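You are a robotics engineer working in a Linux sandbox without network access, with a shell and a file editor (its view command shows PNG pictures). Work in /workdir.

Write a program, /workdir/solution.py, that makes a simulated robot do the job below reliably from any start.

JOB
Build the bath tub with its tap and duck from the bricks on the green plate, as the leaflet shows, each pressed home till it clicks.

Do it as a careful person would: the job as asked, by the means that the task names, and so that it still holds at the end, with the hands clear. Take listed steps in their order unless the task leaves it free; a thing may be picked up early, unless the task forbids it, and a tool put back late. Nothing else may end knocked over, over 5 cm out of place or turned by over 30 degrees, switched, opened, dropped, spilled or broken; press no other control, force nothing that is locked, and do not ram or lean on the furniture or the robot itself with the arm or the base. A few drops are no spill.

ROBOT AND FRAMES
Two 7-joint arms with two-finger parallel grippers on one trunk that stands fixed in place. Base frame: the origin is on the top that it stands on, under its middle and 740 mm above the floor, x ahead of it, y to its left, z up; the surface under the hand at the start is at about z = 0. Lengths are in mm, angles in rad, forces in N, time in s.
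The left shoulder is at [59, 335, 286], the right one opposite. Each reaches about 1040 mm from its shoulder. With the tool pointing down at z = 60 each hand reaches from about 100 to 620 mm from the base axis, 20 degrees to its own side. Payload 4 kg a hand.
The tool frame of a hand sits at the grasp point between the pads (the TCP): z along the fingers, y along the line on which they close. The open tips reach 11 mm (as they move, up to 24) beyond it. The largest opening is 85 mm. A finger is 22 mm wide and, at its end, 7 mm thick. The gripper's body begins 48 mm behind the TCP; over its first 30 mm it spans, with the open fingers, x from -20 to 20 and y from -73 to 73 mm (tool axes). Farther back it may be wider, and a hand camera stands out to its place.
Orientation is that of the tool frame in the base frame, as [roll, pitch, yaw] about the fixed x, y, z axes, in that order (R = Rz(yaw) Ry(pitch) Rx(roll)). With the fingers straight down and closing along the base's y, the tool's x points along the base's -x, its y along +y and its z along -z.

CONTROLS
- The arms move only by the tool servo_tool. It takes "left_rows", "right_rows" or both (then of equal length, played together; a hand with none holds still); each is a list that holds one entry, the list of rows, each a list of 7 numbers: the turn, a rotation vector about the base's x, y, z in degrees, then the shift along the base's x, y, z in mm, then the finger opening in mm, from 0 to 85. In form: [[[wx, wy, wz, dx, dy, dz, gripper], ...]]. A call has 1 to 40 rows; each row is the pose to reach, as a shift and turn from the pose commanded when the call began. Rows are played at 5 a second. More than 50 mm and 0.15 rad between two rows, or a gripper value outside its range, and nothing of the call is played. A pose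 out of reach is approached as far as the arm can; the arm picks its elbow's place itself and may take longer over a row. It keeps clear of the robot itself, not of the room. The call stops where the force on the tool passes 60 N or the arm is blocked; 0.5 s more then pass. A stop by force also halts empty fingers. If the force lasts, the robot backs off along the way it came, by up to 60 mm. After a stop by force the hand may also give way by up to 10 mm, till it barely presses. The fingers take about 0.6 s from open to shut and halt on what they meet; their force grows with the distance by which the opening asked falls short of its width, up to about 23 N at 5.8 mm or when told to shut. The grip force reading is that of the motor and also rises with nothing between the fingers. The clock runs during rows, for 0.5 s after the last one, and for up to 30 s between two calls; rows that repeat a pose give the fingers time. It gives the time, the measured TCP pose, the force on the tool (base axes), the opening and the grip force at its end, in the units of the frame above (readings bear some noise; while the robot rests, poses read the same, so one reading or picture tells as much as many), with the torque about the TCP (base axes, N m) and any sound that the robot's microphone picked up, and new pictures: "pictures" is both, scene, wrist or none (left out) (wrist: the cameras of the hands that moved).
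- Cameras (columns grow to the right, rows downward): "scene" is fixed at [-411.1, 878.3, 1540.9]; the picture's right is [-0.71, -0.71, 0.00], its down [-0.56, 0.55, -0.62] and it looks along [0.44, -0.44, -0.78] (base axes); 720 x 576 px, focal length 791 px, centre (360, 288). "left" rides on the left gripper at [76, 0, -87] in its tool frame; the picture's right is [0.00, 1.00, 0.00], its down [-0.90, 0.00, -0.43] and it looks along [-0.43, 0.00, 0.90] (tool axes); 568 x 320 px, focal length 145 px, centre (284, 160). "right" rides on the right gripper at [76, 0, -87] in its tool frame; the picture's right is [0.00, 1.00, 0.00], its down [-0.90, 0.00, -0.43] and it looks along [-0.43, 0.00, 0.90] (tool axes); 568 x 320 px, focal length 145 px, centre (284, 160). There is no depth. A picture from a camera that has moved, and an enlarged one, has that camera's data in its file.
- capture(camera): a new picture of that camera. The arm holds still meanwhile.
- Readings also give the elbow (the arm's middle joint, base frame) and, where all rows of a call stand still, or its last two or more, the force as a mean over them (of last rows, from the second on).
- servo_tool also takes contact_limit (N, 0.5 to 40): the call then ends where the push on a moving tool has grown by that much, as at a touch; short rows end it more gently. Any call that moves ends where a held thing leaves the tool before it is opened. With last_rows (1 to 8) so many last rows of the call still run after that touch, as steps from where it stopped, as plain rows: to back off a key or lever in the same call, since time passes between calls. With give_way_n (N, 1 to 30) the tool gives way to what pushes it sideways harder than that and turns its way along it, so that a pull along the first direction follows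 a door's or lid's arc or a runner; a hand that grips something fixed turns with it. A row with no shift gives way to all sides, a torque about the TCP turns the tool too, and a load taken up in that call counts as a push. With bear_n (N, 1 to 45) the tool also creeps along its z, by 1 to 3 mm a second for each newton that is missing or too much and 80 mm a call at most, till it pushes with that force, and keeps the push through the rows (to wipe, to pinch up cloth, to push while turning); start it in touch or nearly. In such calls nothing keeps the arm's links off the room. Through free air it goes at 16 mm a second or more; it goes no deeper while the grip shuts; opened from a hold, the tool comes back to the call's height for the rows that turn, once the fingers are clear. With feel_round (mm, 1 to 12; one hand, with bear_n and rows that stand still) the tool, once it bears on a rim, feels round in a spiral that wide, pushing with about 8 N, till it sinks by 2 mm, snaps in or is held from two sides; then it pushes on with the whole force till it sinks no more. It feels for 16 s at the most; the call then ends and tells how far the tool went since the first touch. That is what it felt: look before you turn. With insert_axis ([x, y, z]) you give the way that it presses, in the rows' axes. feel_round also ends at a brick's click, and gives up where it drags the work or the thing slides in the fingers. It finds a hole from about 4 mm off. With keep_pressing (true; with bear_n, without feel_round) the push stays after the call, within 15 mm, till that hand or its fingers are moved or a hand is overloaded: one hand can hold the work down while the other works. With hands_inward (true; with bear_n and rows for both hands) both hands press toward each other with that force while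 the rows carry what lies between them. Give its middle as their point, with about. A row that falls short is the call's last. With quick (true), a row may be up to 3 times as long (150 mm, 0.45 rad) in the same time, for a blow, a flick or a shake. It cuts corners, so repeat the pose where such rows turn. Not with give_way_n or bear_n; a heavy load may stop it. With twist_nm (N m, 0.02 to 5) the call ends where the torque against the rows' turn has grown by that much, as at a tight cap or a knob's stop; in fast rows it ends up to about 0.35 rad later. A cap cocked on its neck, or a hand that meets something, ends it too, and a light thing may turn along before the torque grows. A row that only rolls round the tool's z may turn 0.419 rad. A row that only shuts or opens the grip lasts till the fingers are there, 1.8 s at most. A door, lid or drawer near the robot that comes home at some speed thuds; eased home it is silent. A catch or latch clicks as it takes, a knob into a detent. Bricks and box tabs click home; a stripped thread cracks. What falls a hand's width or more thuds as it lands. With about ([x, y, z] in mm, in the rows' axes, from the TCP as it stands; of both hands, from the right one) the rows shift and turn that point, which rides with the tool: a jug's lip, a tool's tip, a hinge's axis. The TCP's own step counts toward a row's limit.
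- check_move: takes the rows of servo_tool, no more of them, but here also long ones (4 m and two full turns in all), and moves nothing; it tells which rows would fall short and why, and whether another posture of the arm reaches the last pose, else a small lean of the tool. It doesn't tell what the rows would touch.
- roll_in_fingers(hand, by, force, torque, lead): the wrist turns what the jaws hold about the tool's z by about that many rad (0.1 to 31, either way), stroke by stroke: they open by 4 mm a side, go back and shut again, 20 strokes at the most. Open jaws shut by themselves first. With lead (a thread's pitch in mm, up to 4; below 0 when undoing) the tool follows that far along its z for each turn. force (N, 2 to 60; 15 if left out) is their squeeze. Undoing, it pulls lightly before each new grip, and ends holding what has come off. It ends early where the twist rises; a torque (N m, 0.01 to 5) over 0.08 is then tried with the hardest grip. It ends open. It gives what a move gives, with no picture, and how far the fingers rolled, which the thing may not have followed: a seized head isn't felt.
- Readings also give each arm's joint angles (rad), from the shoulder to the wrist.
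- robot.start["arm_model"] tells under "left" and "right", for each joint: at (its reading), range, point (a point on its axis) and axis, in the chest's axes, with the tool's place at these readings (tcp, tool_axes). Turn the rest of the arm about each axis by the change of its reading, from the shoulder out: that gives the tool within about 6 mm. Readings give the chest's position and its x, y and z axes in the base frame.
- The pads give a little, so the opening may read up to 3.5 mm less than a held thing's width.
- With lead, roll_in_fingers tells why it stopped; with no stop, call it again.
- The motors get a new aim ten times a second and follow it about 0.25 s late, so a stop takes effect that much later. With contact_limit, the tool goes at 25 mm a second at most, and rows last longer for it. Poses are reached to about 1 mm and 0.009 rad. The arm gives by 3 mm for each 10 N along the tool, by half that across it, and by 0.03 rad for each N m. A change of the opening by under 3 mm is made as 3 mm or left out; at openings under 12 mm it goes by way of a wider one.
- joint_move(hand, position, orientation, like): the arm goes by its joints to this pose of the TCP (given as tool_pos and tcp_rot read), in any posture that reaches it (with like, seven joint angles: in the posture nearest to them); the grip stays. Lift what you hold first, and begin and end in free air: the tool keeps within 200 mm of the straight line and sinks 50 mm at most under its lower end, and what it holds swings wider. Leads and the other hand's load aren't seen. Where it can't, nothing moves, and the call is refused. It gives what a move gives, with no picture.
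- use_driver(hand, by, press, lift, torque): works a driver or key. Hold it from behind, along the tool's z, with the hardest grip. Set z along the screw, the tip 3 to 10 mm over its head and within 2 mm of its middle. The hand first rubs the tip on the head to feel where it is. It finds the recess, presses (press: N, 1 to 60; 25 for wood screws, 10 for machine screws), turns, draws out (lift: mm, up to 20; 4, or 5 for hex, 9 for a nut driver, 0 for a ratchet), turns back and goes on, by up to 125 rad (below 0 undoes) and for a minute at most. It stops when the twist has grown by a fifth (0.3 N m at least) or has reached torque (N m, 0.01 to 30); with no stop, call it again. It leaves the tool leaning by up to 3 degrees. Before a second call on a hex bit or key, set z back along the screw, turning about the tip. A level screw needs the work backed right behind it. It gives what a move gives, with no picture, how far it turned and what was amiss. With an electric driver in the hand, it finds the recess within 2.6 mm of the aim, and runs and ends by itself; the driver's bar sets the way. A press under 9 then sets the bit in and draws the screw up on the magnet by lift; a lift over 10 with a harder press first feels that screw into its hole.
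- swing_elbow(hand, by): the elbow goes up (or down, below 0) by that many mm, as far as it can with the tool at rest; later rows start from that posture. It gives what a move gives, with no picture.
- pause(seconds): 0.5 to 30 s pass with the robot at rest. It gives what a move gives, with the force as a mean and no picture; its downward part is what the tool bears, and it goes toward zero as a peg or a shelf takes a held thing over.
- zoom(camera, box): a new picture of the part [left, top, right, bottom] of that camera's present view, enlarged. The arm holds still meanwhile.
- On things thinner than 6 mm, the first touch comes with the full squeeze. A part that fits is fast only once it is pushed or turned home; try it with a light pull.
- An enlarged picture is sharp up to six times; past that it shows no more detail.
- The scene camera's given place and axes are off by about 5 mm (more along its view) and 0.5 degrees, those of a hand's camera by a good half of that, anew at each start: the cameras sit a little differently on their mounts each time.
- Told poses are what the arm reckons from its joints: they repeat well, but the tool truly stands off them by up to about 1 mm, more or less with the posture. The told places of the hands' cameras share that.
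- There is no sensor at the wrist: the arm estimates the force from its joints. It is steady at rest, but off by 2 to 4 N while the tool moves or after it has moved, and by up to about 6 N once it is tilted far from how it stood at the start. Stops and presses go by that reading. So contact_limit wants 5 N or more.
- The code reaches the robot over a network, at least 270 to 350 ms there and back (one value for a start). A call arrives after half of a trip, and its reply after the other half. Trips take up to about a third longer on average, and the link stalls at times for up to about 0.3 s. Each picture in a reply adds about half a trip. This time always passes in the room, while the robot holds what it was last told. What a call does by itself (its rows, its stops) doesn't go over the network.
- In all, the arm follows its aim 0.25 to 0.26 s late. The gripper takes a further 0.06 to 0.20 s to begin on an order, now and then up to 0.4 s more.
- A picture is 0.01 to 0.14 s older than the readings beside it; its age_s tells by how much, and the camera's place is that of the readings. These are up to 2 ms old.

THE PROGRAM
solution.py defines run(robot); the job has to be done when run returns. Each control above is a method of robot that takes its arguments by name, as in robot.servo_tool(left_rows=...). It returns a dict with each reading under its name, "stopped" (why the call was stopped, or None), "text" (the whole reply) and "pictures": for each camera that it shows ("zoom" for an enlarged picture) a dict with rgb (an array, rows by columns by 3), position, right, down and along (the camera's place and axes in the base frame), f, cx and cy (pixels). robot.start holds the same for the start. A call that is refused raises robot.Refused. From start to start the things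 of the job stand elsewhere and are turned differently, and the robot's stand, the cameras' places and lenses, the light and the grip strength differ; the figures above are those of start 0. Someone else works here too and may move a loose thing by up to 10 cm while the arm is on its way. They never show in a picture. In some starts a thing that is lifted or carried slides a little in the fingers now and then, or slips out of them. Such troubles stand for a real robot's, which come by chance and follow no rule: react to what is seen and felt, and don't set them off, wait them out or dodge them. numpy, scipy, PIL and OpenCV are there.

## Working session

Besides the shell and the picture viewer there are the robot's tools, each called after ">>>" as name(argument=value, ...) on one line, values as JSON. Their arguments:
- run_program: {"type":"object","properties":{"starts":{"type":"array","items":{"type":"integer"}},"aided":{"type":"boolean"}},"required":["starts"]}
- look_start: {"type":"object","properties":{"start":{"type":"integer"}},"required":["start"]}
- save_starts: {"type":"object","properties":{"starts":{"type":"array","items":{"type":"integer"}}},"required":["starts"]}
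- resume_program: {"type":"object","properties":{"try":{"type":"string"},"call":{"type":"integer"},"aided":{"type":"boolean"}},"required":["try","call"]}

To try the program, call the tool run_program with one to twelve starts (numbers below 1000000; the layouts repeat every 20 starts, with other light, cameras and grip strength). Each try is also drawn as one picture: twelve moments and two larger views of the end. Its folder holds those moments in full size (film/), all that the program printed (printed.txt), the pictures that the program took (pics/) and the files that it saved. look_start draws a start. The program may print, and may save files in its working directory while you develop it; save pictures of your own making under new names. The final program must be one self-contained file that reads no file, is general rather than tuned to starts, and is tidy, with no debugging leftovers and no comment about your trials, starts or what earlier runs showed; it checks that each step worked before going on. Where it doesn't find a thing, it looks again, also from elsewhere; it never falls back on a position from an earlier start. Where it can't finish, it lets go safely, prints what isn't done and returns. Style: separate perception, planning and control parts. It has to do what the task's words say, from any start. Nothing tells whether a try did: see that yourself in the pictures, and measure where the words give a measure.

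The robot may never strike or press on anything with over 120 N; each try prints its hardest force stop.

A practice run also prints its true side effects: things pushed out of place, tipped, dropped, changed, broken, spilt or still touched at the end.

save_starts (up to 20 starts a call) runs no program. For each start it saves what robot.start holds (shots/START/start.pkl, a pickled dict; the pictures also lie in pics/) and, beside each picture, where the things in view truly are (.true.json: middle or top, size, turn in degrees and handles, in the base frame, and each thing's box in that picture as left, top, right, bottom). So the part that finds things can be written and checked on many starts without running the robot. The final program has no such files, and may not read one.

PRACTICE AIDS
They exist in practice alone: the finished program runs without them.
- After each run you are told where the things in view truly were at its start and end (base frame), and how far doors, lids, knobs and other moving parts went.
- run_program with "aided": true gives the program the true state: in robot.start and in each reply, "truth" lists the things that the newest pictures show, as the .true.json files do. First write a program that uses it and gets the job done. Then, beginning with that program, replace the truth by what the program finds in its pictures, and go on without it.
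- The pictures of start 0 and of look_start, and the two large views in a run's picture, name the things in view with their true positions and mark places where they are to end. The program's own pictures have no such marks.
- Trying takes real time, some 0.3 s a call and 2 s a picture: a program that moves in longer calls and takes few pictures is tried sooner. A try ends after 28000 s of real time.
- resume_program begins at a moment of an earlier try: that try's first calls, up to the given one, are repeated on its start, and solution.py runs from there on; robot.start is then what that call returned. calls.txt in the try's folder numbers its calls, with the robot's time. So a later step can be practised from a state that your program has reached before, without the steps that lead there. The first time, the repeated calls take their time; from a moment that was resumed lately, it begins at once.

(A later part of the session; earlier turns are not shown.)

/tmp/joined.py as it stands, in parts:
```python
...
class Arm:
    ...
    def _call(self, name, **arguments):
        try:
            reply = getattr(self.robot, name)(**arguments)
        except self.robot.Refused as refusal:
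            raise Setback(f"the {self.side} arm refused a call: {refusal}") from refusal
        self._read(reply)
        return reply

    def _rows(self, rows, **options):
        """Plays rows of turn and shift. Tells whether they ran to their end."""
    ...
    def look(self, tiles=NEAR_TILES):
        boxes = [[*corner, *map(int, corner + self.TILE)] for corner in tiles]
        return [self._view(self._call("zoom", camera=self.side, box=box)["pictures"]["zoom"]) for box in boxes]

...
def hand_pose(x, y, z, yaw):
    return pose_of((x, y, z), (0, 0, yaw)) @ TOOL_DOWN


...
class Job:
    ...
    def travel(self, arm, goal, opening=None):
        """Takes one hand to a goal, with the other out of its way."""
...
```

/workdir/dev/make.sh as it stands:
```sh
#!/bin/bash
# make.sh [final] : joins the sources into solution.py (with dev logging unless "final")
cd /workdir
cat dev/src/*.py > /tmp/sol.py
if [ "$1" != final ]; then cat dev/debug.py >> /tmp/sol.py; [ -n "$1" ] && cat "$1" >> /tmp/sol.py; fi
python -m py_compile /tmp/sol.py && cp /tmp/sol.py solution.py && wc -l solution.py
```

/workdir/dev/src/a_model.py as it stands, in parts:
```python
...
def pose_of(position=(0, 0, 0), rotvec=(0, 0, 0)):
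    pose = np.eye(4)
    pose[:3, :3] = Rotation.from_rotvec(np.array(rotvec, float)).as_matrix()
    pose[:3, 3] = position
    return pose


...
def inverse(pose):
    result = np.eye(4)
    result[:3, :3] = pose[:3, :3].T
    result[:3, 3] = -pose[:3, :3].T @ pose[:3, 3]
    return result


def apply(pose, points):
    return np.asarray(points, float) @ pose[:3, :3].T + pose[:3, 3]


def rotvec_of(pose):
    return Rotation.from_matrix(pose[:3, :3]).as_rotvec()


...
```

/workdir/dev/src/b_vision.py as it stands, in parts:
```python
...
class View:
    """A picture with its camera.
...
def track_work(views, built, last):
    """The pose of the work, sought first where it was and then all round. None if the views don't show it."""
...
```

```bash
cd /workdir; grep -v '  \. ' runs/009_start0/log.txt | cut -c1-200 | head -120
```

```text
[0 0s] prepare
[18 15s] SURVEY work [343.1, 79.3, 9.0] yaw111.2 t0.3 board [[229.0, 361.0], [495.0, 361.0], [495.0, -353.0], [229.0, -354.0]] missing ['grey round brick']
[18 15s]       grey 2x3 plate [236.1, 317.1, 6.0] yaw91.9 t0.0 0.47
[18 15s]       yellow 2x2 brick [183.6, 241.9, 0.0] yaw102.0 t0.0 0.49
[18 15s]       orange 2x3 plate [203.8, -195.8, 2.6] yaw111.8 t7.0 0.51
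[18 15s]       white 2x8 brick [416.6, -248.5, 6.0] yaw126.3 t0.0 0.63
[18 15s]       grey round brick [263.7, -242.3, 6.0] yaw-60.4 t0.0 0.66
[18 15s]       white 2x4 brick [319.3, 247.4, 6.0] yaw92.2 t0.0 0.66
[18 15s]       light blue 2x4 plate [319.8, -182.3, 6.0] yaw90.7 t0.0 0.68
[18 15s]       white 2x4 brick [319.5, -324.5, 6.0] yaw174.6 t0.0 0.69
[18 15s]       pink round brick [352.6, 461.8, 0.0] yaw167.5 t0.0 0.69
[18 15s]       pink round brick [282.4, -108.5, 6.0] yaw46.4 t0.0 0.71
[18 15s]       light blue 2x4 plate [486.2, 365.8, 5.6] yaw-73.0 t8.5 0.77
[18 15s]       white 2x2 brick [430.3, 219.1, 6.0] yaw-109.9 t0.0 0.80
[18 15s]       yellow 2x3 brick [410.2, 324.6, 6.0] yaw127.6 t0.0 0.82
[18 15s] calibrate
[22 38s]   work [343.5, 77.4, 9.4] yaw111.2 t0.3 moved [-2.0, 0.26, 0.47] r[0.41, 0.55, 0.01] 0.86/0.74 n1430
[26 47s]   work [342.7, 79.3, 9.3] yaw111.2 t0.4 moved [2.06, 0.1, -0.1] r[-0.39, -0.65, -0.0] 0.84/0.81 n1442
[29 52s]   work [344.2, 78.8, 9.6] yaw111.2 t0.4 moved [-0.99, -1.27, 0.24] r[-0.26, 0.32, 0.0] 0.77/0.82 n1360
[32 60s] MOUNT [-0.04, -2.25, 3.48] r[-0.25, 0.23, 0.12] plate [343.2, 78.4, 5.6] yaw111.2 t0.0 misfit 0.38
[32 60s] calibrate
[36 72s]   work [345.4, 79.5, 4.8] yaw111.3 t0.5 moved [0.24, -2.49, -0.81] r[-0.47, 0.07, 0.07] 0.75/0.85 n1372
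[40 81s]   work [341.0, 74.5, 4.8] yaw111.3 t0.4 moved [-3.02, 5.91, -0.02] r[0.83, -0.22, 0.01] 0.84/0.80 n1383
[43 87s]   work [340.5, 79.2, 4.7] yaw111.3 t0.4 moved [4.5, -1.22, -0.09] r[-0.61, -0.12, 0.03] 0.83/0.77 n1433
[46 94s] MOUNT [2.38, -0.45, -1.27] r[-0.32, 0.21, 0.04] plate [343.1, 77.0, 6.1] yaw111.3 t0.0 misfit 0.27
[46 94s] SURVEY work [341.8, 77.5, 5.9] yaw111.2 t0.2 board [[227.0, 358.0], [493.0, 358.0], [493.0, -357.0], [227.0, -357.0]] missing ['grey round brick', 'yellow 2x2 brick']
[46 94s]       grey 2x3 plate [236.0, 314.9, 6.0] yaw-88.2 t0.0 0.47
[46 94s]       orange 2x3 plate [201.7, -199.6, 2.5] yaw111.9 t7.0 0.51
[46 94s]       white 2x8 brick [415.2, -252.4, 6.0] yaw126.4 t0.0 0.63
[46 94s]       grey round brick [262.0, -246.4, 6.0] yaw29.7 t0.0 0.66
[46 94s]       white 2x4 brick [318.4, 245.8, 6.0] yaw-87.7 t0.0 0.67
[46 94s]       light blue 2x4 plate [318.1, -186.0, 6.0] yaw90.7 t0.0 0.67
[46 94s]       white 2x4 brick [317.9, -328.8, 6.0] yaw-5.3 t0.0 0.69
[46 94s]       pink round brick [351.4, 457.8, 0.0] yaw167.6 t0.0 0.69
[46 94s]       pink round brick [280.6, -112.2, 6.0] yaw-133.5 t0.0 0.71
[46 94s]       light blue 2x4 plate [483.6, 362.9, 5.3] yaw107.0 t8.8 0.77
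[46 94s]       white 2x2 brick [428.4, 217.7, 6.0] yaw-110.0 t0.0 0.80
[46 94s]       yellow 2x3 brick [408.4, 322.1, 6.0] yaw-52.4 t0.0 0.82
[46 94s] ===== 0 pink round brick
[46 94s] approach
[46 94s] plan right pink round brick at [280.6, -112.2, 6.0] yaw-133.5 t0.0 s0.71 direct=True open46 tool [280.6, -112.2, 37.2] yaw46.5 t0.0
[49 104s] plan right pink round brick at [280.5, -112.4, 5.7] yaw-43.4 t0.0 s0.83 direct=True open46 tool [280.5, -112.4, 36.9] yaw46.6 t0.0
[49 104s] pick
[53 113s] place
[56 116s]   piece [0.01, -0.13, -0.2] r[0.59, -0.45, -0.2] 0.73/0.64 n148 w[-0.   -0.01 -0.01]
[56 116s]   work [343.1, 77.2, 6.3] yaw111.3 t0.1 moved [0.12, -0.01, 0.15] r[-0.06, 0.03, -0.01] 0.82/0.70 n532
[56 116s]   sight: piece in target [-0.04, 0.1, 23.24] r[0.48, -0.45, 0.19] tips in piece [0.06 0.22 8.2 ]
[64 125s]   piece [0.24, -0.26, 0.04] r[0.03, 0.09, 0.03] 0.72/0.76 n149 w[-0.01 -0.   -0.  ]
[64 125s]   work [343.1, 77.2, 6.4] yaw111.4 t0.1 moved [0.01, -0.03, 0.06] r[-0.01, 0.03, 0.02] 0.80/0.68 n371
[64 125s]   sight: piece in target [-0.15, -0.53, 5.39] r[0.4, -0.05, 0.07] tips in piece [-0.2   0.48  8.16]
[70 131s]   piece [-0.4, -0.16, 0.13] r[-0.02, -0.06, 0.0] 0.71/0.72 n148 w[-0.01 -0.01 -0.  ]
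[70 131s]   work [343.1, 77.1, 6.4] yaw111.4 t0.1 moved [-0.07, 0.0, 0.09] r[0.09, 0.06, 0.05] 0.80/0.75 n375
[70 131s]   sight: piece in target [0.26, -0.62, 5.89] r[-0.39, 0.11, 0.02] tips in piece [0.21 0.64 8.03]
[76 137s]   piece [-0.26, -0.01, -0.35] r[-0.08, 0.03, 0.07] 0.72/0.78 n148 w[-0.01 -0.01 -0.  ]
[76 137s]   work [343.2, 76.8, 6.3] yaw111.3 t0.1 moved [-0.3, -0.02, -0.2] r[0.04, -0.07, -0.06] 0.81/0.64 n386
[76 137s]   sight: piece in target [0.16, 0.38, 5.29] r[0.29, 0.32, 0.15] tips in piece [0.46 0.63 8.37]
[82 143s]   piece [0.34, 0.18, 0.37] r[0.04, 0.11, -0.05] 0.73/0.75 n148 w[-0.01 -0.01 -0.  ]
[82 143s]   work [343.1, 77.1, 6.3] yaw111.3 t0.1 moved [0.31, 0.03, 0.0] r[-0.11, 0.03, 0.0] 0.81/0.72 n383
[82 143s]   sight: piece in target [-0.02, 0.5, 5.93] r[0.33, 0.0, -0.19] tips in piece [0.11 0.46 8.  ]
[88 150s]   piece [-0.19, 0.01, -0.45] r[-0.04, -0.14, 0.07] 0.71/0.77 n148 w[-0.01 -0.   -0.01]
[88 150s]   work [343.2, 77.0, 6.0] yaw111.4 t0.1 moved [-0.17, -0.05, -0.21] r[-0.03, -0.02, 0.04] 0.81/0.61 n389
[88 150s]   sight: piece in target [0.66, 0.52, 5.41] r[0.32, -0.06, -0.21] tips in piece [0.33 0.44 8.45]
[94 156s]   piece [0.37, 0.14, 0.03] r[0.09, 0.09, -0.13] 0.73/0.73 n151 w[-0.02 -0.   -0.01]
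[94 156s]   work [343.0, 77.0, 6.3] yaw111.4 t0.1 moved [0.11, 0.19, 0.24] r[0.13, 0.01, -0.01] 0.81/0.74 n379
[94 156s]   sight: piece in target [0.26, -0.07, 5.6] r[-0.06, 0.36, -0.27] tips in piece [-0.06  0.32  8.42]
[99 163s] set_down
[99 163s] set down at [270.0, 20.0, 6.0] yaw111.5 t0.0
[102 166s]   piece [0.14, -0.16, 0.03] r[0.28, 0.07, 0.15] 0.63/0.61 n150 w[-0.01 -0.    0.  ]
[106 175s] ===== 0 pink round brick
[106 175s] approach
[106 175s] plan right pink round brick at [270.1, 20.6, 5.7] yaw111.5 t0.0 s1.00 direct=True open46 tool [270.1, 20.6, 36.9] yaw21.5 t0.0
[109 177s] plan right pink round brick at [269.7, 20.3, 5.7] yaw21.5 t0.0 s0.81 direct=True open46 tool [269.7, 20.3, 37.0] yaw21.5 t0.0
[109 177s] pick
[113 186s] place
[116 189s]   piece [-0.14, -0.18, -0.01] r[0.48, 0.32, 0.02] 0.71/0.63 n151 w[-0.02 -0.01 -0.01]
[116 189s]   work [343.1, 77.2, 6.0] yaw111.3 t0.1 moved [0.17, -0.16, -0.24] r[-0.07, -0.02, -0.03] 0.80/0.73 n544
[116 189s]   sight: piece in target [-0.17, 0.38, 24.87] r[0.51, 0.23, -0.12] tips in piece [0.09 0.25 8.01]
[124 198s]   piece [-0.17, -0.01, 0.17] r[0.01, 0.13, 0.02] 0.71/0.76 n148 w[-0.03 -0.01 -0.01]
[124 198s]   work [343.2, 77.2, 6.2] yaw111.3 t0.1 moved [-0.11, -0.12, 0.17] r[0.12, -0.07, 0.0] 0.81/0.74 n378
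[124 198s]   sight: piece in target [-0.57, 0.67, 5.93] r[0.12, -0.26, 0.42] tips in piece [0.25 0.26 7.84]
[130 204s]   piece [0.22, 0.36, 0.18] r[0.02, -0.23, -0.11] 0.71/0.74 n151 w[-0.02 -0.01 -0.  ]
[130 204s]   work [343.0, 77.0, 6.2] yaw111.4 t0.1 moved [-0.07, 0.27, 0.04] r[-0.05, 0.07, 0.03] 0.81/0.74 n362
[130 204s]   sight: piece in target [0.8, 0.13, 5.91] r[0.19, -0.5, -0.25] tips in piece [ 0.07 -0.1   7.66]
[136 210s]   piece [-0.08, -0.19, 0.06] r[0.02, 0.13, 0.04] 0.71/0.76 n149 w[-0.03  0.   -0.01]
[136 210s]   work [343.2, 77.1, 6.3] yaw111.3 t0.1 moved [0.06, -0.18, 0.0] r[0.07, -0.01, -0.03] 0.81/0.75 n366
[136 210s]   sight: piece in target [0.42, -0.01, 4.77] r[-0.08, 0.1, -0.18] tips in piece [0.13 0.09 7.6 ]
[142 216s]   piece [0.21, -0.36, 0.01] r[-0.04, -0.06, 0.01] 0.71/0.76 n149 w[-0.02 -0.01 -0.01]
[142 216s]   work [343.2, 77.4, 6.4] yaw111.3 t0.1 moved [0.19, -0.17, 0.2] r[-0.13, -0.11, -0.03] 0.80/0.70 n368
[142 216s]   sight: piece in target [-0.28, -0.27, 5.58] r[0.24, -0.36, 0.32] tips in piece [-0.07  0.45  7.59]
[148 223s]   piece [0.02, 0.35, -0.15] r[0.01, 0.1, -0.06] 0.71/0.76 n150 w[-0.01 -0.   -0.01]
[148 223s]   work [343.0, 77.1, 6.3] yaw111.4 t0.2 moved [-0.16, 0.37, -0.18] r[0.18, 0.15, 0.06] 0.81/0.75 n359
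[148 223s]   sight: piece in target [-0.69, 0.01, 5.98] r[0.07, -0.42, -0.25] tips in piece [-0.11  0.1   7.75]
[154 229s]   piece [0.06, 0.36, -0.17] r[0.03, -0.06, 0.03] 0.70/0.77 n150 w[-0.02  0.   -0.01]
[154 229s]   work [343.0, 77.1, 6.2] yaw111.4 t0.1 moved [0.04, -0.02, -0.09] r[-0.17, -0.01, 0.0] 0.80/0.72 n358
[154 229s]   sight: piece in target [-0.65, 0.14, 5.81] r[0.27, -0.47, -0.23] tips in piece [-0.16 -0.26  7.92]
[159 236s] set_down
[159 236s] set down at [270.0, 20.0, 6.0] yaw111.7 t0.0
[162 239s]   piece [-0.0, -0.49, -0.08] r[0.24, -0.02, -0.07] 0.63/0.57 n150 w[-0.01 -0.   -0.  ]
[166 248s] ===== 0 pink round brick
[166 248s] approach
[166 248s] plan right pink round brick at [270.5, 20.6, 5.8] yaw111.5 t0.0 s1.00 direct=True open46 tool [270.5, 20.6, 37.0] yaw21.5 t0.0
[169 250s] plan right pink round brick at [270.2, 20.0, 5.6] yaw21.6 t0.0 s0.80 direct=True open46 tool [270.2, 20.0, 36.8] yaw21.6 t0.0
[169 250s] pick
[173 259s] place
[176 262s]   piece [-0.09, 0.33, -0.01] r[0.41, -0.21, 0.19] 0.74/0.64 n148 w[-0.02 -0.01 -0.01]
[176 262s]   work [343.1, 77.1, 6.0] yaw111.4 t0.2 moved [-0.13, -0.09, -0.14] r[-0.09, 0.03, -0.01] 0.82/0.68 n549
[176 262s]   sight: piece in target [0.92, 0.59, 24.13] r[0.12, -0.41, 0.31] tips in piece [ 0.12 -0.27  8.01]
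[184 271s]   piece [0.14, -0.14, 0.45] r[0.02, -0.03, -0.02] 0.72/0.72 n151 w[-0.03 -0.   -0.  ]
[184 271s]   work [343.1, 77.2, 6.3] yaw111.4 t0.2 moved [0.18, -0.07, 0.26] r[0.21, 0.01, 0.03] 0.81/0.76 n362
[184 271s]   sight: piece in target [0.09, -0.07, 5.41] r[-0.19, 0.03, -0.25] tips in piece [-0.02 -0.13  7.56]
[184 271s] press 24.0
[190 282s] secure; clicks 1
[192 282s]   work [343.7, 77.0, 6.1] yaw111.3 t0.1 moved [-0.48, -0.47, -0.17] r[-0.13, -0.0, -0.06] 0.82/0.76 n648
[192 282s]   piece [-0.09, 0.44, -0.43] r[0.64, 0.22, 0.07] 0.83/0.85 n168 w[-0.02 -0.   -0.01]
[192 282s] built 1
[192 282s] ===== 1 pink round brick
[192 282s] approach
[192 282s] plan left pink round brick at [351.4, 457.8, 0.0] yaw167.6 t0.0 s0.69 direct=True open46 tool [351.4, 457.8, 31.2] yaw77.6 t0.0
[196 294s] plan left pink round brick at [351.2, 457.2, -0.7] yaw-12.3 t0.0 s0.84 direct=True open46 tool [351.2, 457.2, 30.6] yaw77.7 t0.0
[196 294s] pick
```

```bash
cd /workdir; awk '/^\[5[3-9] |^\[6[0-9] |^\[7[0-9] /' runs/009_start0/log.txt | cut -c1-170; grep -c 'zoom readings' runs/009_start0/log.txt; grep 'zoom' runs/009_start0/log.txt | sed -n 10,24p | cut -c1-100; tail -1 runs/009_start0/log.txt
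```

```text
[53 113s]   . r 4r [-0.1, 0.5, 23.5] -> [280.6, -112.1, 61.0] yaw46.6 t0.3 F[ 0.1  1.2 -1.3] o31.5 g22.9   
[53 113s] place
[54 116s]   . r 11r [80.0, 144.4, 7.1] -> [360.2, 32.3, 67.4] yaw21.7 t0.2 F[ 0.8  1.2 -0.2] o31.5 g22.3   
[56 116s]   . zoom no readings cam in tool [ 75.82   0.33 -87.07] 
[56 116s]   piece [0.01, -0.13, -0.2] r[0.59, -0.45, -0.2] 0.73/0.64 n148 w[-0.   -0.01 -0.01]
[56 116s]   work [343.1, 77.2, 6.3] yaw111.3 t0.1 moved [0.12, -0.01, 0.15] r[-0.06, 0.03, -0.01] 0.82/0.70 n532
[56 116s]   sight: piece in target [-0.04, 0.1, 23.24] r[0.48, -0.45, 0.19] tips in piece [0.06 0.22 8.2 ]
[57 118s]   . r 2r [-0.2, 0.2, 0.1] -> [360.2, 32.3, 67.6] yaw21.1 t0.6 F[0.9 0.4 1.8] o31.5 g22.2   
[58 120s]   . r 4r [-0.2, 0.2, -17.6] -> [359.6, 32.8, 50.9] yaw21.6 t0.8 F[1.2 0.2 1. ] o31.5 g22.6   
[59 121s]   . r 2r [0.4, -0.3, -0.9] -> [360.5, 32.2, 49.9] yaw21.6 t1.0 F[-1.8  1.7  1.2] o31.5 g22.4   
[60 122s]   . r 2r [-0.5, 0.3, 0.1] -> [359.7, 32.8, 50.1] yaw21.6 t0.8 F[-0.4  0.7  0.2] o31.5 g23.4   
[61 124s]   . r 2r [0.3, -0.3, -0.1] -> [359.8, 32.4, 49.7] yaw21.6 t1.1 F[-0.1  0.3 -0.8] o31.5 g22.3   
[62 125s]   . r 2r [0.2, 0.1, 0.3] -> [360.6, 32.3, 49.6] yaw21.6 t0.5 F[-0.5  0.6 -0.9] o31.5 g22.2   
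[64 125s]   . zoom no readings cam in tool [ 75.92  -0.19 -87.12] 
[64 125s]   piece [0.24, -0.26, 0.04] r[0.03, 0.09, 0.03] 0.72/0.76 n149 w[-0.01 -0.   -0.  ]
[64 125s]   work [343.1, 77.2, 6.4] yaw111.4 t0.1 moved [0.01, -0.03, 0.06] r[-0.01, 0.03, 0.02] 0.80/0.68 n371
[64 125s]   sight: piece in target [-0.15, -0.53, 5.39] r[0.4, -0.05, 0.07] tips in piece [-0.2   0.48  8.16]
[65 127s]   . r 2r [-0.8, -0.1, 0.5] -> [359.5, 33.2, 50.8] yaw21.1 t1.2 F[0.5 2.3 0.1] o31.5 g22.8   
[66 129s]   . r 2r [0.3, -1.0, -0.7] -> [359.7, 31.7, 49.6] yaw21.6 t0.8 F[0.1 1.3 0.8] o31.5 g22.6   
[67 130s]   . r 2r [0.1, 0.5, 0.5] -> [360.0, 31.8, 49.7] yaw21.6 t0.5 F[-2.   0.9  0.1] o31.5 g23.0   
[68 131s]   . r 2r [-0.2, 0.4, 0.4] -> [359.9, 33.0, 50.1] yaw21.6 t1.2 F[-1.6  1.4  0.7] o31.5 g23.0   
[70 131s]   . zoom no readings cam in tool [ 76.09   0.32 -87.22] 
[70 131s]   piece [-0.4, -0.16, 0.13] r[-0.02, -0.06, 0.0] 0.71/0.72 n148 w[-0.01 -0.01 -0.  ]
[70 131s]   work [343.1, 77.1, 6.4] yaw111.4 t0.1 moved [-0.07, 0.0, 0.09] r[0.09, 0.06, 0.05] 0.80/0.75 n375
[70 131s]   sight: piece in target [0.26, -0.62, 5.89] r[-0.39, 0.11, 0.02] tips in piece [0.21 0.64 8.03]
[71 134s]   . r 2r [-0.3, -0.4, -0.0] -> [359.6, 32.1, 50.1] yaw21.6 t0.5 F[0.1 2.1 0.4] o31.5 g23.0   
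[72 135s]   . r 2r [0.0, 0.5, -0.0] -> [359.8, 32.2, 51.1] yaw21.7 t1.1 F[1.4 1.6 0.9] o31.5 g22.7   
[73 136s]   . r 2r [-0.2, 0.4, -1.0] -> [359.6, 33.1, 50.1] yaw21.6 t0.9 F[0.8 0.5 0.1] o31.5 g22.6   
[74 137s]   . r 2r [0.0, -0.5, -0.0] -> [359.4, 32.7, 49.6] yaw21.6 t0.8 F[0.6 0.1 0.1] o31.5 g22.6   
[76 137s]   . zoom no readings cam in tool [ 76.02   0.53 -86.97] 
[76 137s]   piece [-0.26, -0.01, -0.35] r[-0.08, 0.03, 0.07] 0.72/0.78 n148 w[-0.01 -0.01 -0.  ]
[76 137s]   work [343.2, 76.8, 6.3] yaw111.3 t0.1 moved [-0.3, -0.02, -0.2] r[0.04, -0.07, -0.06] 0.81/0.64 n386
[76 137s]   sight: piece in target [0.16, 0.38, 5.29] r[0.29, 0.32, 0.15] tips in piece [0.46 0.63 8.37]
[77 140s]   . r 2r [0.3, -0.2, 0.6] -> [359.3, 32.1, 50.4] yaw21.1 t0.6 F[-0.2  1.  -0.5] o31.5 g23.1   
[78 141s]   . r 2r [0.4, 0.4, -0.2] -> [360.2, 32.9, 50.2] yaw21.6 t0.5 F[-0.1  1.3  0.6] o31.5 g23.3   
[79 142s]   . r 2r [-0.5, -0.4, -0.0] -> [359.5, 32.3, 50.2] yaw21.6 t0.9 F[0.7 2.8 0.9] o31.5 g22.7   
0
[70 131s]   . zoom no readings cam in tool [ 76.09   0.32 -87.22] 
[76 137s]   . zoom no readings cam in tool [ 76.02   0.53 -86.97] 
[82 143s]   . zoom no readings cam in tool [ 75.88   0.06 -87.32] 
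[88 150s]   . zoom no readings cam in tool [ 75.9    0.3  -86.92] 
[94 156s]   . zoom no readings cam in tool [ 75.81   0.   -86.78] 
[102 166s]   . zoom no readings cam in tool [ 76.2   -0.25 -86.79] 
[109 177s]   . zoom no readings cam in tool [ 75.96  -0.01 -87.03] 
[116 189s]   . zoom no readings cam in tool [ 76.2    0.11 -86.6 ] 
[124 198s]   . zoom no readings cam in tool [ 76.09   0.3  -86.83] 
[130 204s]   . zoom no readings cam in tool [ 75.79   0.22 -86.93] 
[136 210s]   . zoom no readings cam in tool [ 75.98   0.22 -87.02] 
[142 216s]   . zoom no readings cam in tool [ 76.33  -0.12 -87.02] 
[148 223s]   . zoom no readings cam in tool [ 75.99  -0.11 -86.93] 
[154 229s]   . zoom no readings cam in tool [ 75.67  -0.12 -86.73] 
[162 239s]   . zoom no readings cam in tool [ 76.29   0.12 -86.49] 
[391 550s] built 3
```

```bash
cd /workdir; grep -A9 '\] press' runs/009_start0/log.txt | cut -c1-150; grep -B3 -A3 SETBACK runs/009_start0/log.txt | cut -c1-200 | head -20; cat runs/009_start0/pics/$(ls runs/009_start0/pics | grep json | sed -n 30p)
```

```text
[184 271s] press 24.0
[185 274s]   . r 6r [0.0, 0.0, -6.0] -> [360.6, 32.9, 46.1] yaw21.2 t0.7 F[-1.6  1.   5.9] o31.5 g23.0   
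[186 276s]   . r 5r [0.0, 0.0, -4.4] -> [360.7, 33.1, 43.8] yaw21.2 t0.7 F[-3.2 -0.3 11. ] o31.5 g22.6   
[187 278s]   . r 4r [0.0, 0.0, -3.2] -> [360.9, 33.2, 43.3] yaw21.1 t0.7 F[-2.7 -2.9 15.8] o31.5 g23.3  click 
[188 279s]   . r 4r [0.0, 0.0, 7.9] -> [360.0, 32.2, 43.0] yaw21.1 t0.7 F[0.2 0.1 1. ] o31.5 g22.6   
[189 281s]   . r 2r [0.0, 0.0, 0.0] -> [360.9, 32.8, 43.0] yaw21.1 t0.7 F[0.1 1.2 0.4] o44.4 g0.0   
[190 282s]   . r 5r [0.0, 0.0, 50.0] -> [361.3, 32.3, 93.4] yaw21.0 t0.7 F[ 0.5  1.7 -1.1] o44.4 g0.0   
[190 282s] secure; clicks 1
[192 282s]   . zoom no readings cam in tool [ 75.94   0.08 -86.35] 
[192 282s]   work [343.7, 77.0, 6.1] yaw111.3 t0.1 moved [-0.48, -0.47, -0.17] r[-0.13, -0.0, -0.06] 0.82/0.76 n648
--
[277 399s] press 24.0
[278 402s]   . l 6r [0.0, 0.0, -6.0] -> [325.2, 123.7, 45.7] yaw-68.8 t0.7 F[-1.3  0.9  9.7] o31.5 g23.4   
[279 404s]   . l 5r [0.0, 0.0, -3.9] -> [325.5, 123.5, 42.5] yaw-68.8 t0.8 F[-1.6  1.5 13.3] o31.5 g23.2  click 
[280 405s]   . l 4r [0.0, 0.0, 3.5] -> [325.6, 123.3, 42.5] yaw-68.7 t0.8 F[-0.1 -0.7  3.1] o31.5 g23.1   
[281 407s]   . l 2r [0.0, 0.0, 0.0] -> [325.4, 123.7, 42.4] yaw-68.7 t0.8 F[-0.4 -0.3  2.2] o44.4 g0.0   
[282 409s]   . l 5r [0.0, 0.0, 50.0] -> [325.5, 124.1, 92.3] yaw-68.7 t0.8 F[-1.1 -2.7  1.2] o44.4 g0.0   
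[282 409s] secure; clicks 1
[284 409s]   . zoom no readings cam in tool [ 76.61  -0.64 -86.39] 
[284 409s]   work [343.5, 77.9, 5.5] yaw111.3 t0.2 moved [-0.07, 0.01, -0.13] r[-0.01, 0.07, 0.1] 0.81/0.77 n762
[284 409s]   piece [0.33, 0.07, -0.11] r[0.27, -0.6, 0.13] 0.87/0.90 n166 w[-0.03 -0.04  0.  ]
--
[380 534s] press 24.0
[381 537s]   . r 6r [0.0, 0.0, -6.0] -> [344.2, 77.2, 66.4] yaw111.2 t0.1 F[-0.7 -0.1  6.2] o31.5 g23.4   
[382 539s]   . r 5r [0.0, 0.0, -4.3] -> [344.2, 77.3, 66.1] yaw111.2 t0.1 F[-1.6 -2.5 14.4] o31.5 g22.7   
[383 541s]   . r 3r [0.0, 0.0, -2.3] -> [344.3, 77.4, 65.9] yaw111.2 t0.0 F[-2.2 -3.4 18.2] o31.5 g22.9   
[384 542s]   . r 3r [0.0, 0.0, -2.0] -> [344.3, 77.7, 63.1] yaw111.2 t0.0 F[-2.6 -3.4 15.2] o31.5 g22.9   
[385 544s]   . r 3r [0.0, 0.0, -2.1] -> [344.3, 77.7, 63.0] yaw111.2 t0.1 F[-2.  -3.5 18.1] o31.5 g22.9   
[386 545s]   . r 3r [0.0, 0.0, -2.0] -> [344.3, 77.8, 61.8] yaw111.3 t0.1 F[-2.6 -3.4 20.8] o31.5 g22.4  click 
[387 547s]   . r 4r [0.0, 0.0, 11.6] -> [343.7, 77.1, 62.0] yaw111.2 t0.1 F[ 0.   1.  -0.8] o31.5 g23.0   
[388 548s]   . r 2r [0.0, 0.0, 0.0] -> [343.6, 77.1, 61.9] yaw111.2 t0.1 F[-0.1  1.  -1.3] o43.7 g0.1   
[389 550s]   . r 5r [0.0, 0.0, 50.0] -> [344.3, 77.2, 111.9] yaw111.2 t0.1 F[-0.1  1.   0. ] o43.7 g0.0   
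{"position": [332.1, -56.2, 173.8], "right": [0.7251, -0.6887, 0.0053], "down": [-0.6241, -0.6538, 0.4279], "along": [-0.2912, -0.3135, -0.9039], "f": 579.3, "cx": 284.0, "cy": 352.0, "age_s": 0.03}
```

```bash
cd /workdir; cat > /tmp/exp1.py <<'E'
def run(robot):
    job = Job(robot); arm = job.arms[1]
    job.travel(arm, hand_pose(350, -60, 110, 0.4), 46)
    L = open("exp.txt", "w")
    def cam():
        p = robot.zoom(camera="right", box=[213, 72, 355, 152])["pictures"]["zoom"]
        v = View(p); t = v.told @ inverse(nom); return t
    nom = inverse(pose_of(robot.start["right_tool_pos"], Rotation.from_euler("xyz", robot.start["right_tcp_rot"]).as_rotvec())) @ View(robot.start["pictures"]["right"]).told
    print("nom", nom[:3, 3], file=L)
    f = lambda p: f"{p[:3,3]-[350,-60,110]} r{np.degrees(rotvec_of(p @ inverse(hand_pose(0,0,0,0.4))))}"
    tot = np.zeros(3)
    for opts in ({}, dict(contact_limit=12)):
        for d, n in [((0,0,0),2),((0,0,0),2),((.3,0,0),2),((.3,0,0),2),((-.3,0,0),4),((-.3,.5,0),2),((0,-.5,0),4),((0,0,-3),2),((0,0,3),4)]:
            arm._rows([[0,0,0,*d]] * n, **opts); a = arm.pose; tot += d
            c = cam(); arm._call("pause", seconds=0.5); b = arm.pose; c2 = cam()
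            print(len(opts), "cmd", tot, n, "| end", a[:3,3]-[350,-60,110], "| cam", f(c), "| pause", b[:3,3]-[350,-60,110], "| cam", c2[:3,3]-[350,-60,110], file=L, flush=True)
E
dev/make.sh /tmp/exp1.py
```

```text
1656 solution.py
```

>>> run_program(starts=[0], aided=true)

```text
start 0: the program ran to its end; ended at 84 s after 76 calls; force stops 0; side effects: none; picture: runs/010_start0/film.png
truly, at the start (base frame, mm): green base plate middle [343.0, 77.0, 11.0], turned 111.0 degrees; pink round brick middle [352.0, 457.0, 12.0], turned -102.0 degrees; pink round brick middle [281.0, -112.0, 18.0], turned 137.0 degrees; white two-by-eight brick middle [415.0, -252.0, 18.0], turned 127.0 degrees; white two-by-four brick middle [319.0, 245.0, 18.0], turned 92.0 degrees; white two-by-two brick middle [429.0, 218.0, 18.0], turned 70.0 degrees; white two-by-four brick middle [318.0, -328.0, 18.0], turned -5.0 degrees; light blue two-by-four building plate middle [318.0, -186.0, 11.0], turned 91.0 degrees; light blue two-by-four building plate middle [484.0, 364.0, 11.0], turned -73.0 degrees; grey round brick middle [186.0, 173.0, 12.0], turned 88.0 degrees; grey round brick middle [262.0, -246.0, 18.0], turned 30.0 degrees; grey two-by-three building plate middle [236.0, 314.0, 11.0], turned 92.0 degrees; yellow two-by-three brick middle [409.0, 322.0, 18.0], turned 128.0 degrees; orange two-by-three building plate middle [202.0, -199.0, 8.0], turned 112.0 degrees; yellow two-by-two brick middle [185.0, 239.0, 12.0], turned 12.0 degrees; brick tub leaflet middle [626.0, 305.0, 133.0], turned -91.0 degrees
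truly, at the end (base frame, mm): green base plate middle [343.0, 77.0, 11.0], turned 111.0 degrees; pink round brick middle [352.0, 457.0, 12.0], turned -102.0 degrees; pink round brick middle [281.0, -112.0, 18.0], turned 137.0 degrees; white two-by-eight brick middle [415.0, -252.0, 18.0], turned 127.0 degrees; white two-by-four brick middle [319.0, 245.0, 18.0], turned 92.0 degrees; white two-by-two brick middle [429.0, 218.0, 18.0], turned 70.0 degrees; white two-by-four brick middle [318.0, -328.0, 18.0], turned -5.0 degrees; light blue two-by-four building plate middle [318.0, -186.0, 11.0], turned 91.0 degrees; light blue two-by-four building plate middle [484.0, 364.0, 11.0], turned -73.0 degrees; grey round brick middle [186.0, 173.0, 12.0], turned 88.0 degrees; grey round brick middle [262.0, -246.0, 18.0], turned 30.0 degrees; grey two-by-three building plate middle [236.0, 314.0, 11.0], turned 92.0 degrees; yellow two-by-three brick middle [409.0, 322.0, 18.0], turned 128.0 degrees; orange two-by-three building plate middle [202.0, -199.0, 8.0], turned 112.0 degrees; yellow two-by-two brick middle [185.0, 239.0, 12.0], turned 12.0 degrees; play board middle [360.0, 0.0, 3.0], turned -90.0 degrees
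```

```bash
cd /workdir; cat runs/010_start0/exp.txt
```

```text
nom [ 76.63  -0.02 -86.85]
0 cmd [0. 0. 0.] 2 | end [0.2 0.1 0.3] | cam [-0.44 -0.03  0.21] r[0.06 0.   0.05] | pause [0.2 0.1 0.2] | cam [-0.45 -0.03  0.22]
0 cmd [0. 0. 0.] 2 | end [0.2 0.1 0.2] | cam [-0.45 -0.13  0.22] r[0.06 0.   0.05] | pause [0.2 0.1 0.2] | cam [-0.44 -0.13  0.21]
0 cmd [0.3 0.  0. ] 2 | end [0.2 0.1 0.2] | cam [-0.45 -0.13  0.22] r[0.06 0.01 0.05] | pause [0.2 0.1 0.2] | cam [-0.45 -0.13  0.22]
0 cmd [0.6 0.  0. ] 2 | end [0.2 0.1 0.2] | cam [-0.44 -0.03  0.21] r[0.06 0.   0.05] | pause [0.2 0.1 0.2] | cam [-0.44 -0.03  0.21]
0 cmd [0.3 0.  0. ] 4 | end [0.2 0.1 0.2] | cam [-0.45 -0.12  0.22] r[0.06 0.   0.05] | pause [0.2 0.1 0.2] | cam [-0.45 -0.13  0.22]
0 cmd [0.  0.5 0. ] 2 | end [0.2 0.1 0.2] | cam [-0.45 -0.03  0.22] r[0.06 0.01 0.05] | pause [0.2 0.1 0.2] | cam [-0.45 -0.03  0.22]
0 cmd [0. 0. 0.] 4 | end [0.2 0.1 0.2] | cam [-0.44 -0.13  0.21] r[0.06 0.   0.05] | pause [0.2 0.1 0.2] | cam [-0.45 -0.13  0.22]
0 cmd [ 0.  0. -3.] 2 | end [ 0.   0.3 -2.9] | cam [-0.63 -0.05 -2.89] r[ 0.05 -0.01  0.06] | pause [ 0.1  0.3 -2.8] | cam [-0.52 -0.05 -2.8 ]
0 cmd [0. 0. 0.] 4 | end [0. 0. 0.] | cam [-0.57 -0.02  0.03] r[0.07 0.02 0.05] | pause [0.  0.  0.1] | cam [-0.46 -0.01  0.12]
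1 cmd [0. 0. 0.] 2 | end [0.  0.  0.1] | cam [-0.45 -0.01  0.11] r[0.08 0.01 0.05] | pause [0.  0.  0.1] | cam [-0.55 -0.01  0.11]
1 cmd [0. 0. 0.] 2 | end [0.  0.  0.1] | cam [-0.45 -0.01  0.11] r[0.08 0.01 0.05] | pause [0.  0.  0.1] | cam [-0.55 -0.01  0.11]
1 cmd [0.3 0.  0. ] 2 | end [0.  0.  0.1] | cam [-0.45 -0.    0.11] r[0.08 0.   0.05] | pause [0.  0.  0.1] | cam [-0.55 -0.01  0.11]
1 cmd [0.6 0.  0. ] 2 | end [0.  0.  0.1] | cam [-0.45 -0.01  0.11] r[0.08 0.01 0.05] | pause [0.  0.  0.1] | cam [-0.55 -0.01  0.11]
1 cmd [0.3 0.  0. ] 4 | end [0.  0.  0.1] | cam [-0.55 -0.01  0.11] r[0.07 0.01 0.05] | pause [0.  0.  0.1] | cam [-0.55 -0.01  0.11]
1 cmd [0.  0.5 0. ] 2 | end [0.  0.  0.1] | cam [-0.55 -0.01  0.11] r[0.08 0.01 0.05] | pause [0.  0.  0.1] | cam [-0.55 -0.01  0.11]
1 cmd [0. 0. 0.] 4 | end [0.  0.  0.1] | cam [-0.55 -0.01  0.11] r[0.07 0.01 0.05] | pause [0.  0.  0.1] | cam [-0.45 -0.01  0.11]
1 cmd [ 0.  0. -3.] 2 | end [-0.3 -0.4 -3.3] | cam [-0.78 -0.55 -3.15] r[0.05 0.02 0.05] | pause [-0.1 -0.3 -3.1] | cam [-0.78 -0.44 -3.15]
1 cmd [0. 0. 0.] 4 | end [0.2 0.1 0.1] | cam [-0.56 -0.13  0.13] r[0.06 0.01 0.05] | pause [0.2 0.1 0.1] | cam [-0.54 -0.13  0.12]
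```

```bash
cd /workdir; cat > /tmp/exp1.py <<'E'
def run(robot):
    job = Job(robot); arm = job.arms[1]
    job.world.work = pose_of((343, 77, 6), (0, 0, math.radians(111.3)))
    H = hand_pose(343, 77, 50, 0.4)
    job.travel(arm, H, 46)
    L = open("exp.txt", "w")
    ref = [None]
    def cam():
        vs = arm.look([(213, 100)])
        w = track_work(vs, 0, job.world.work); job.world.work = w
        told = vs[0].told @ inverse(nom)
        if ref[0] is None: ref[0] = w @ inverse(w) @ told, w
        true = ref[0][1] @ inverse(w) @ told
        return told, true
    nom = inverse(pose_of(robot.start["right_tool_pos"], Rotation.from_euler("xyz", robot.start["right_tcp_rot"]).as_rotvec())) @ View(robot.start["pictures"]["right"]).told
    nom[:3, 3] = 76, 0, -87
    tip = lambda p: apply(p, [0, 0, 30]) - apply(H, [0, 0, 30])
    f = lambda p: f"{tip(p)} r{np.degrees(rotvec_of(p @ inverse(H)))}"
    tot = np.zeros(6)
    S = [[(0,0,0,0,0,0)]] + [[(0,0,0,.3,0,0)]] * 5 + [[(0,0,.2,0,0,0)]] * 4 + [[(0,0,-.8,-1.5,0,2), (0,0,-.8,-1.5,0,0)]]
    S += [[(0,0,0,dx,dy,2), (0,0,0,dx,dy,0)] for dx, dy in ((.3,0),(.3,0),(-.3,.3),(-.3,.3),(0,-.6),(0,0),(0,0))]
    S += [[(0,0,0,0,0,12),(0,0,0,0,0,12)], [(0,0,0,0,0,-6),(0,0,0,0,0,-10.5),(0,0,0,0,0,-12)]]
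    S += [[(0,0,0,0,0,-1.2)]] * 4 + [[(0,0,0,0,0,1.6),(0,0,0,0,0,3.2),(0,0,0,0,0,4.8)]]
    for rows in S:
        arm._rows([*rows, rows[-1]]); a = arm.pose; tot += rows[-1]
        told, true = cam()
        print("cmd", tot[3:], tot[2].round(1), "| end", f(a), "| told", tip(told), "| seen", f(true), file=L, flush=True)
E
dev/make.sh /tmp/exp1.py
```

```text
1667 solution.py
```

>>> run_program(starts=[0], aided=true)

```text
start 0: the program ran to its end; ended at 65 s after 54 calls; force stops 0; side effects: none; picture: runs/011_start0/film.png
truly, at the start (base frame, mm): green base plate middle [343.0, 77.0, 11.0], turned 111.0 degrees; pink round brick middle [352.0, 457.0, 12.0], turned -102.0 degrees; pink round brick middle [281.0, -112.0, 18.0], turned 137.0 degrees; white two-by-eight brick middle [415.0, -252.0, 18.0], turned 127.0 degrees; white two-by-four brick middle [319.0, 245.0, 18.0], turned 92.0 degrees; white two-by-two brick middle [429.0, 218.0, 18.0], turned 70.0 degrees; white two-by-four brick middle [318.0, -328.0, 18.0], turned -5.0 degrees; light blue two-by-four building plate middle [318.0, -186.0, 11.0], turned 91.0 degrees; light blue two-by-four building plate middle [484.0, 364.0, 11.0], turned -73.0 degrees; grey round brick middle [186.0, 173.0, 12.0], turned 88.0 degrees; grey round brick middle [262.0, -246.0, 18.0], turned 30.0 degrees; grey two-by-three building plate middle [236.0, 314.0, 11.0], turned 92.0 degrees; yellow two-by-three brick middle [409.0, 322.0, 18.0], turned 128.0 degrees; orange two-by-three building plate middle [202.0, -199.0, 8.0], turned 112.0 degrees; yellow two-by-two brick middle [185.0, 239.0, 12.0], turned 12.0 degrees; brick tub leaflet middle [626.0, 305.0, 133.0], turned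 -91.0 degrees
truly, at the end (base frame, mm): green base plate middle [343.0, 77.0, 11.0], turned 111.0 degrees; pink round brick middle [352.0, 457.0, 12.0], turned -102.0 degrees; pink round brick middle [281.0, -112.0, 18.0], turned 137.0 degrees; white two-by-eight brick middle [415.0, -252.0, 18.0], turned 127.0 degrees; white two-by-four brick middle [319.0, 245.0, 18.0], turned 92.0 degrees; white two-by-two brick middle [429.0, 218.0, 18.0], turned 70.0 degrees; white two-by-four brick middle [318.0, -328.0, 18.0], turned -5.0 degrees; light blue two-by-four building plate middle [318.0, -186.0, 11.0], turned 91.0 degrees; light blue two-by-four building plate middle [484.0, 364.0, 11.0], turned -73.0 degrees; grey round brick middle [186.0, 173.0, 12.0], turned 88.0 degrees; grey round brick middle [262.0, -246.0, 18.0], turned 30.0 degrees; grey two-by-three building plate middle [236.0, 314.0, 11.0], turned 92.0 degrees; yellow two-by-three brick middle [409.0, 322.0, 18.0], turned 128.0 degrees; orange two-by-three building plate middle [202.0, -199.0, 8.0], turned 112.0 degrees; yellow two-by-two brick middle [185.0, 239.0, 12.0], turned 12.0 degrees; play board middle [360.0, 0.0, 3.0], turned -90.0 degrees
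```

```bash
cd /workdir; cat runs/011_start0/exp.txt | sed 's/  */ /g'
```

```text
cmd [0. 0. 0.] 0.0 | end [-0.53 0.38 0.4 ] r[-0.04 -0.14 0.17] | told [-0.62 0.25 0.17] | seen [-0.62 0.25 0.17] r[ 0.07 -0.08 0.25]
cmd [0.3 0. 0. ] 0.0 | end [-0.53 0.38 0.4 ] r[-0.04 -0.14 0.17] | told [-0.61 0.24 0.17] | seen [-0.63 0.25 0.17] r[ 0.08 -0.06 0.24]
cmd [0.6 0. 0. ] 0.0 | end [-0.53 0.38 0.4 ] r[-0.04 -0.14 0.17] | told [-0.61 0.24 0.17] | seen [-0.62 0.25 0.18] r[ 0.08 -0.08 0.25]
cmd [0.9 0. 0. ] 0.0 | end [0.77 0.18 0.4 ] r[-0.04 -0.14 0.17] | told [0.76 0.26 0.08] | seen [0.75 0.23 0.09] r[ 0.07 -0.02 0.21]
cmd [1.2 0. 0. ] 0.0 | end [0.77 0.28 0.4 ] r[-0.04 -0.14 0.17] | told [0.78 0.26 0.17] | seen [0.78 0.25 0.14] r[ 0.07 -0.02 0.23]
cmd [1.5 0. 0. ] 0.0 | end [0.77 0.28 0.4 ] r[-0.04 -0.14 0.17] | told [0.78 0.27 0.17] | seen [0.79 0.26 0.15] r[ 0.09 -0.02 0.22]
cmd [1.5 0. 0. ] 0.2 | end [0.77 0.18 0.4 ] r[-0.04 -0.14 0.17] | told [0.77 0.27 0.17] | seen [0.77 0.26 0.13] r[ 0.09 -0.03 0.23]
cmd [1.5 0. 0. ] 0.4 | end [0.77 0.18 0.4 ] r[-0.04 -0.14 0.69] | told [ 0.83 0.25 -0.03] | seen [0.79 0.24 0.08] r[ 0.07 -0.09 0.75]
cmd [1.5 0. 0. ] 0.6 | end [0.77 0.28 0.4 ] r[-0.04 -0.14 0.69] | told [0.84 0.37 0.06] | seen [0.8 0.3 0.14] r[ 0.06 -0.1 0.75]
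cmd [1.5 0. 0. ] 0.8 | end [0.75 0.17 0.4 ] r[-0.06 -0.09 1.2 ] | told [0.79 0.15 0.08] | seen [0.81 0.25 0.04] r[ 0.09 -0.06 1.23]
cmd [0. 0. 0.] 0.0 | end [-0.88 0.56 -0.3 ] r[-0.08 -0.04 0.4 ] | told [-0.84 0.61 -0.25] | seen [-0.9 0.46 -0.01] r[0.02 0.01 0.39]
cmd [0.3 0. 0. ] 0.0 | end [-0.53 0.18 0.6 ] r[-0.04 -0.14 0.4 ] | told [-0.64 0.31 0.25] | seen [-0.7 0.14 0.48] r[0.03 0.02 0.39]
cmd [0.6 0. 0. ] 0.0 | end [0.07 0.58 0.7 ] r[-0.04 -0.14 0.4 ] | told [-0.25 0.54 0.54] | seen [-0.15 0.58 0.63] r[ 0.08 -0.04 0.39]
cmd [0.3 0.3 0. ] 0.0 | end [0.07 0.58 0.6 ] r[-0.04 -0.14 0.4 ] | told [-0.24 0.55 0.43] | seen [-0.17 0.58 0.54] r[ 0.03 -0.01 0.39]
cmd [0. 0.6 0. ] 0.0 | end [-0.03 0.48 0.5 ] r[-0.04 -0.14 0.4 ] | told [-0.25 0.54 0.34] | seen [-0.21 0.55 0.47] r[ 0.05 -0.02 0.4 ]
cmd [0. 0. 0.] 0.0 | end [-0.78 0.26 0.1 ] r[-0.08 -0.04 0.4 ] | told [-0.85 0.23 0.35] | seen [-0.75 0.19 0.29] r[ 0.07 -0.08 0.4 ]
cmd [0. 0. 0.] 0.0 | end [-0.73 0.38 0.1 ] r[-0.04 -0.14 0.4 ] | told [-0.86 0.24 0.25] | seen [-0.78 0.19 0.24] r[ 0.08 -0.05 0.39]
cmd [0. 0. 0.] 0.0 | end [-0.73 0.38 0.1 ] r[-0.04 -0.14 0.4 ] | told [-0.86 0.23 0.15] | seen [-0.82 0.21 0.16] r[ 0.06 -0.04 0.4 ]
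cmd [ 0. 0. 12.] 0.0 | end [-0.93 0.28 12.6 ] r[-0.04 -0.14 0.4 ] | told [-0.94 0.3 12.35] | seen [-0.99 0.03 12.42] r[ 0.07 -0.07 0.41]
cmd [0. 0. 0.] 0.0 | end [-0.88 0.76 0.5 ] r[-0.08 -0.04 0.4 ] | told [-0.76 0.83 0.25] | seen [-0.64 0.67 0.56] r[ 0.05 -0.01 0.4 ]
cmd [ 0. 0. -1.2] 0.0 | end [-0.58 0.76 -0.5 ] r[-0.08 -0.04 0.4 ] | told [-0.7 0.81 -0.38] | seen [-0.66 0.69 -0.48] r[ 0.09 -0.05 0.37]
cmd [ 0. 0. -2.4] 0.0 | end [-0.78 0.76 -1.5 ] r[-0.08 -0.04 0.4 ] | told [-0.53 0.91 -1.46] | seen [-0.67 0.69 -1.48] r[ 0.03 -0.03 0.41]
cmd [ 0. 0. -3.6] 0.0 | end [-0.68 0.56 -3.5 ] r[-0.08 -0.04 0.4 ] | told [-0.72 0.71 -3.77] | seen [-0.72 0.59 -3.66] r[ 0.05 -0.03 0.39]
cmd [ 0. 0. -4.8] 0.0 | end [-0.78 0.46 -4.6 ] r[-0.08 -0.04 0.4 ] | told [-0.64 0.81 -4.86] | seen [-0.73 0.61 -4.67] r[ 0.08 -0.02 0.38]
cmd [0. 0. 0.] 0.0 | end [-1.03 0.48 0.4 ] r[-0.04 -0.14 0.4 ] | told [-0.93 0.4 0.24] | seen [-0.96 0.29 0.32] r[ 0.1 -0.07 0.38]
```

```bash
cd /workdir; cat > /tmp/exp1.py <<'E'
def run(robot):
    job = Job(robot); L = open("exp.txt", "w"); rng = np.random.default_rng(1)
    for arm, H in ((job.arms[1], hand_pose(343, 77, 80, 0.4)), (job.arms[0], hand_pose(320, 60, 110, -1.4))):
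        job.travel(arm, H, 46)
        tot = np.zeros(3)
        P = dict(A=[(0,0,3)], B=[(0,0,5),(0,0,5)], C=[(0,0,7.5),(0,0,7.5),(0,0,5),(0,0,2.5)], F=[(1.5,1.5,3)] * 2, G=[(3,3,4)] * 2, H=[(3,3,6),(3,3,6),(0,0,6),(0,0,3)])
        for name, pre in P.items():
            E = []; D = []
            for k in range(10):
                want = np.array([*rng.uniform(-.6, .6, 2), 0]); d = want - tot
                arm._rows([[0,0,0,*(d + p)] for p in [*pre, (0,0,0), (0,0,0)]]); tot = want
                E.append(arm.pose[:3, 3] - H[:3, 3] - want); D.append(want)
            E = np.array(E); D = np.array(D)
            print(arm.side, name, "mean", E.mean(0), "std", E.std(0), "slope", np.array([np.polyfit(D[:, i], E[:, i], 1)[0] for i in (0, 1)]), file=L, flush=True)
E
dev/make.sh /tmp/exp1.py
```

```text
1654 solution.py
```

>>> run_program(starts=[0], aided=true)

```text
start 0: the program ran to its end; ended at 239 s after 126 calls; force stops 0; side effects: none; picture: runs/012_start0/film.png
truly, at the start (base frame, mm): green base plate middle [343.0, 77.0, 11.0], turned 111.0 degrees; pink round brick middle [352.0, 457.0, 12.0], turned -102.0 degrees; pink round brick middle [281.0, -112.0, 18.0], turned 137.0 degrees; white two-by-eight brick middle [415.0, -252.0, 18.0], turned 127.0 degrees; white two-by-four brick middle [319.0, 245.0, 18.0], turned 92.0 degrees; white two-by-two brick middle [429.0, 218.0, 18.0], turned 70.0 degrees; white two-by-four brick middle [318.0, -328.0, 18.0], turned -5.0 degrees; light blue two-by-four building plate middle [318.0, -186.0, 11.0], turned 91.0 degrees; light blue two-by-four building plate middle [484.0, 364.0, 11.0], turned -73.0 degrees; grey round brick middle [186.0, 173.0, 12.0], turned 88.0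 degrees; grey round brick middle [262.0, -246.0, 18.0], turned 30.0 degrees; grey two-by-three building plate middle [236.0, 314.0, 11.0], turned 92.0 degrees; yellow two-by-three brick middle [409.0, 322.0, 18.0], turned 128.0 degrees; orange two-by-three building plate middle [202.0, -199.0, 8.0], turned 112.0 degrees; yellow two-by-two brick middle [185.0, 239.0, 12.0], turned 12.0 degrees; brick tub leaflet middle [626.0, 305.0, 133.0], turned -91.0 degrees
truly, at the end (base frame, mm): green base plate middle [343.0, 77.0, 11.0], turned 111.0 degrees; pink round brick middle [352.0, 457.0, 12.0], turned -102.0 degrees; pink round brick middle [281.0, -112.0, 18.0], turned 137.0 degrees; white two-by-eight brick middle [415.0, -252.0, 18.0], turned 127.0 degrees; white two-by-four brick middle [319.0, 245.0, 18.0], turned 92.0 degrees; white two-by-two brick middle [429.0, 218.0, 18.0], turned 70.0 degrees; white two-by-four brick middle [318.0, -328.0, 18.0], turned -5.0 degrees; light blue two-by-four building plate middle [318.0, -186.0, 11.0], turned 91.0 degrees; light blue two-by-four building plate middle [484.0, 364.0, 11.0], turned -73.0 degrees; grey round brick middle [262.0, -246.0, 18.0], turned 30.0 degrees; grey two-by-three building plate middle [236.0, 314.0, 11.0], turned 92.0 degrees; yellow two-by-three brick middle [409.0, 322.0, 18.0], turned 128.0 degrees; orange two-by-three building plate middle [202.0, -199.0, 8.0], turned 112.0 degrees; play board middle [360.0, 0.0, 3.0], turned -90.0 degrees; brick tub leaflet middle [626.0, 305.0, 133.0], turned -91.0 degrees
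```

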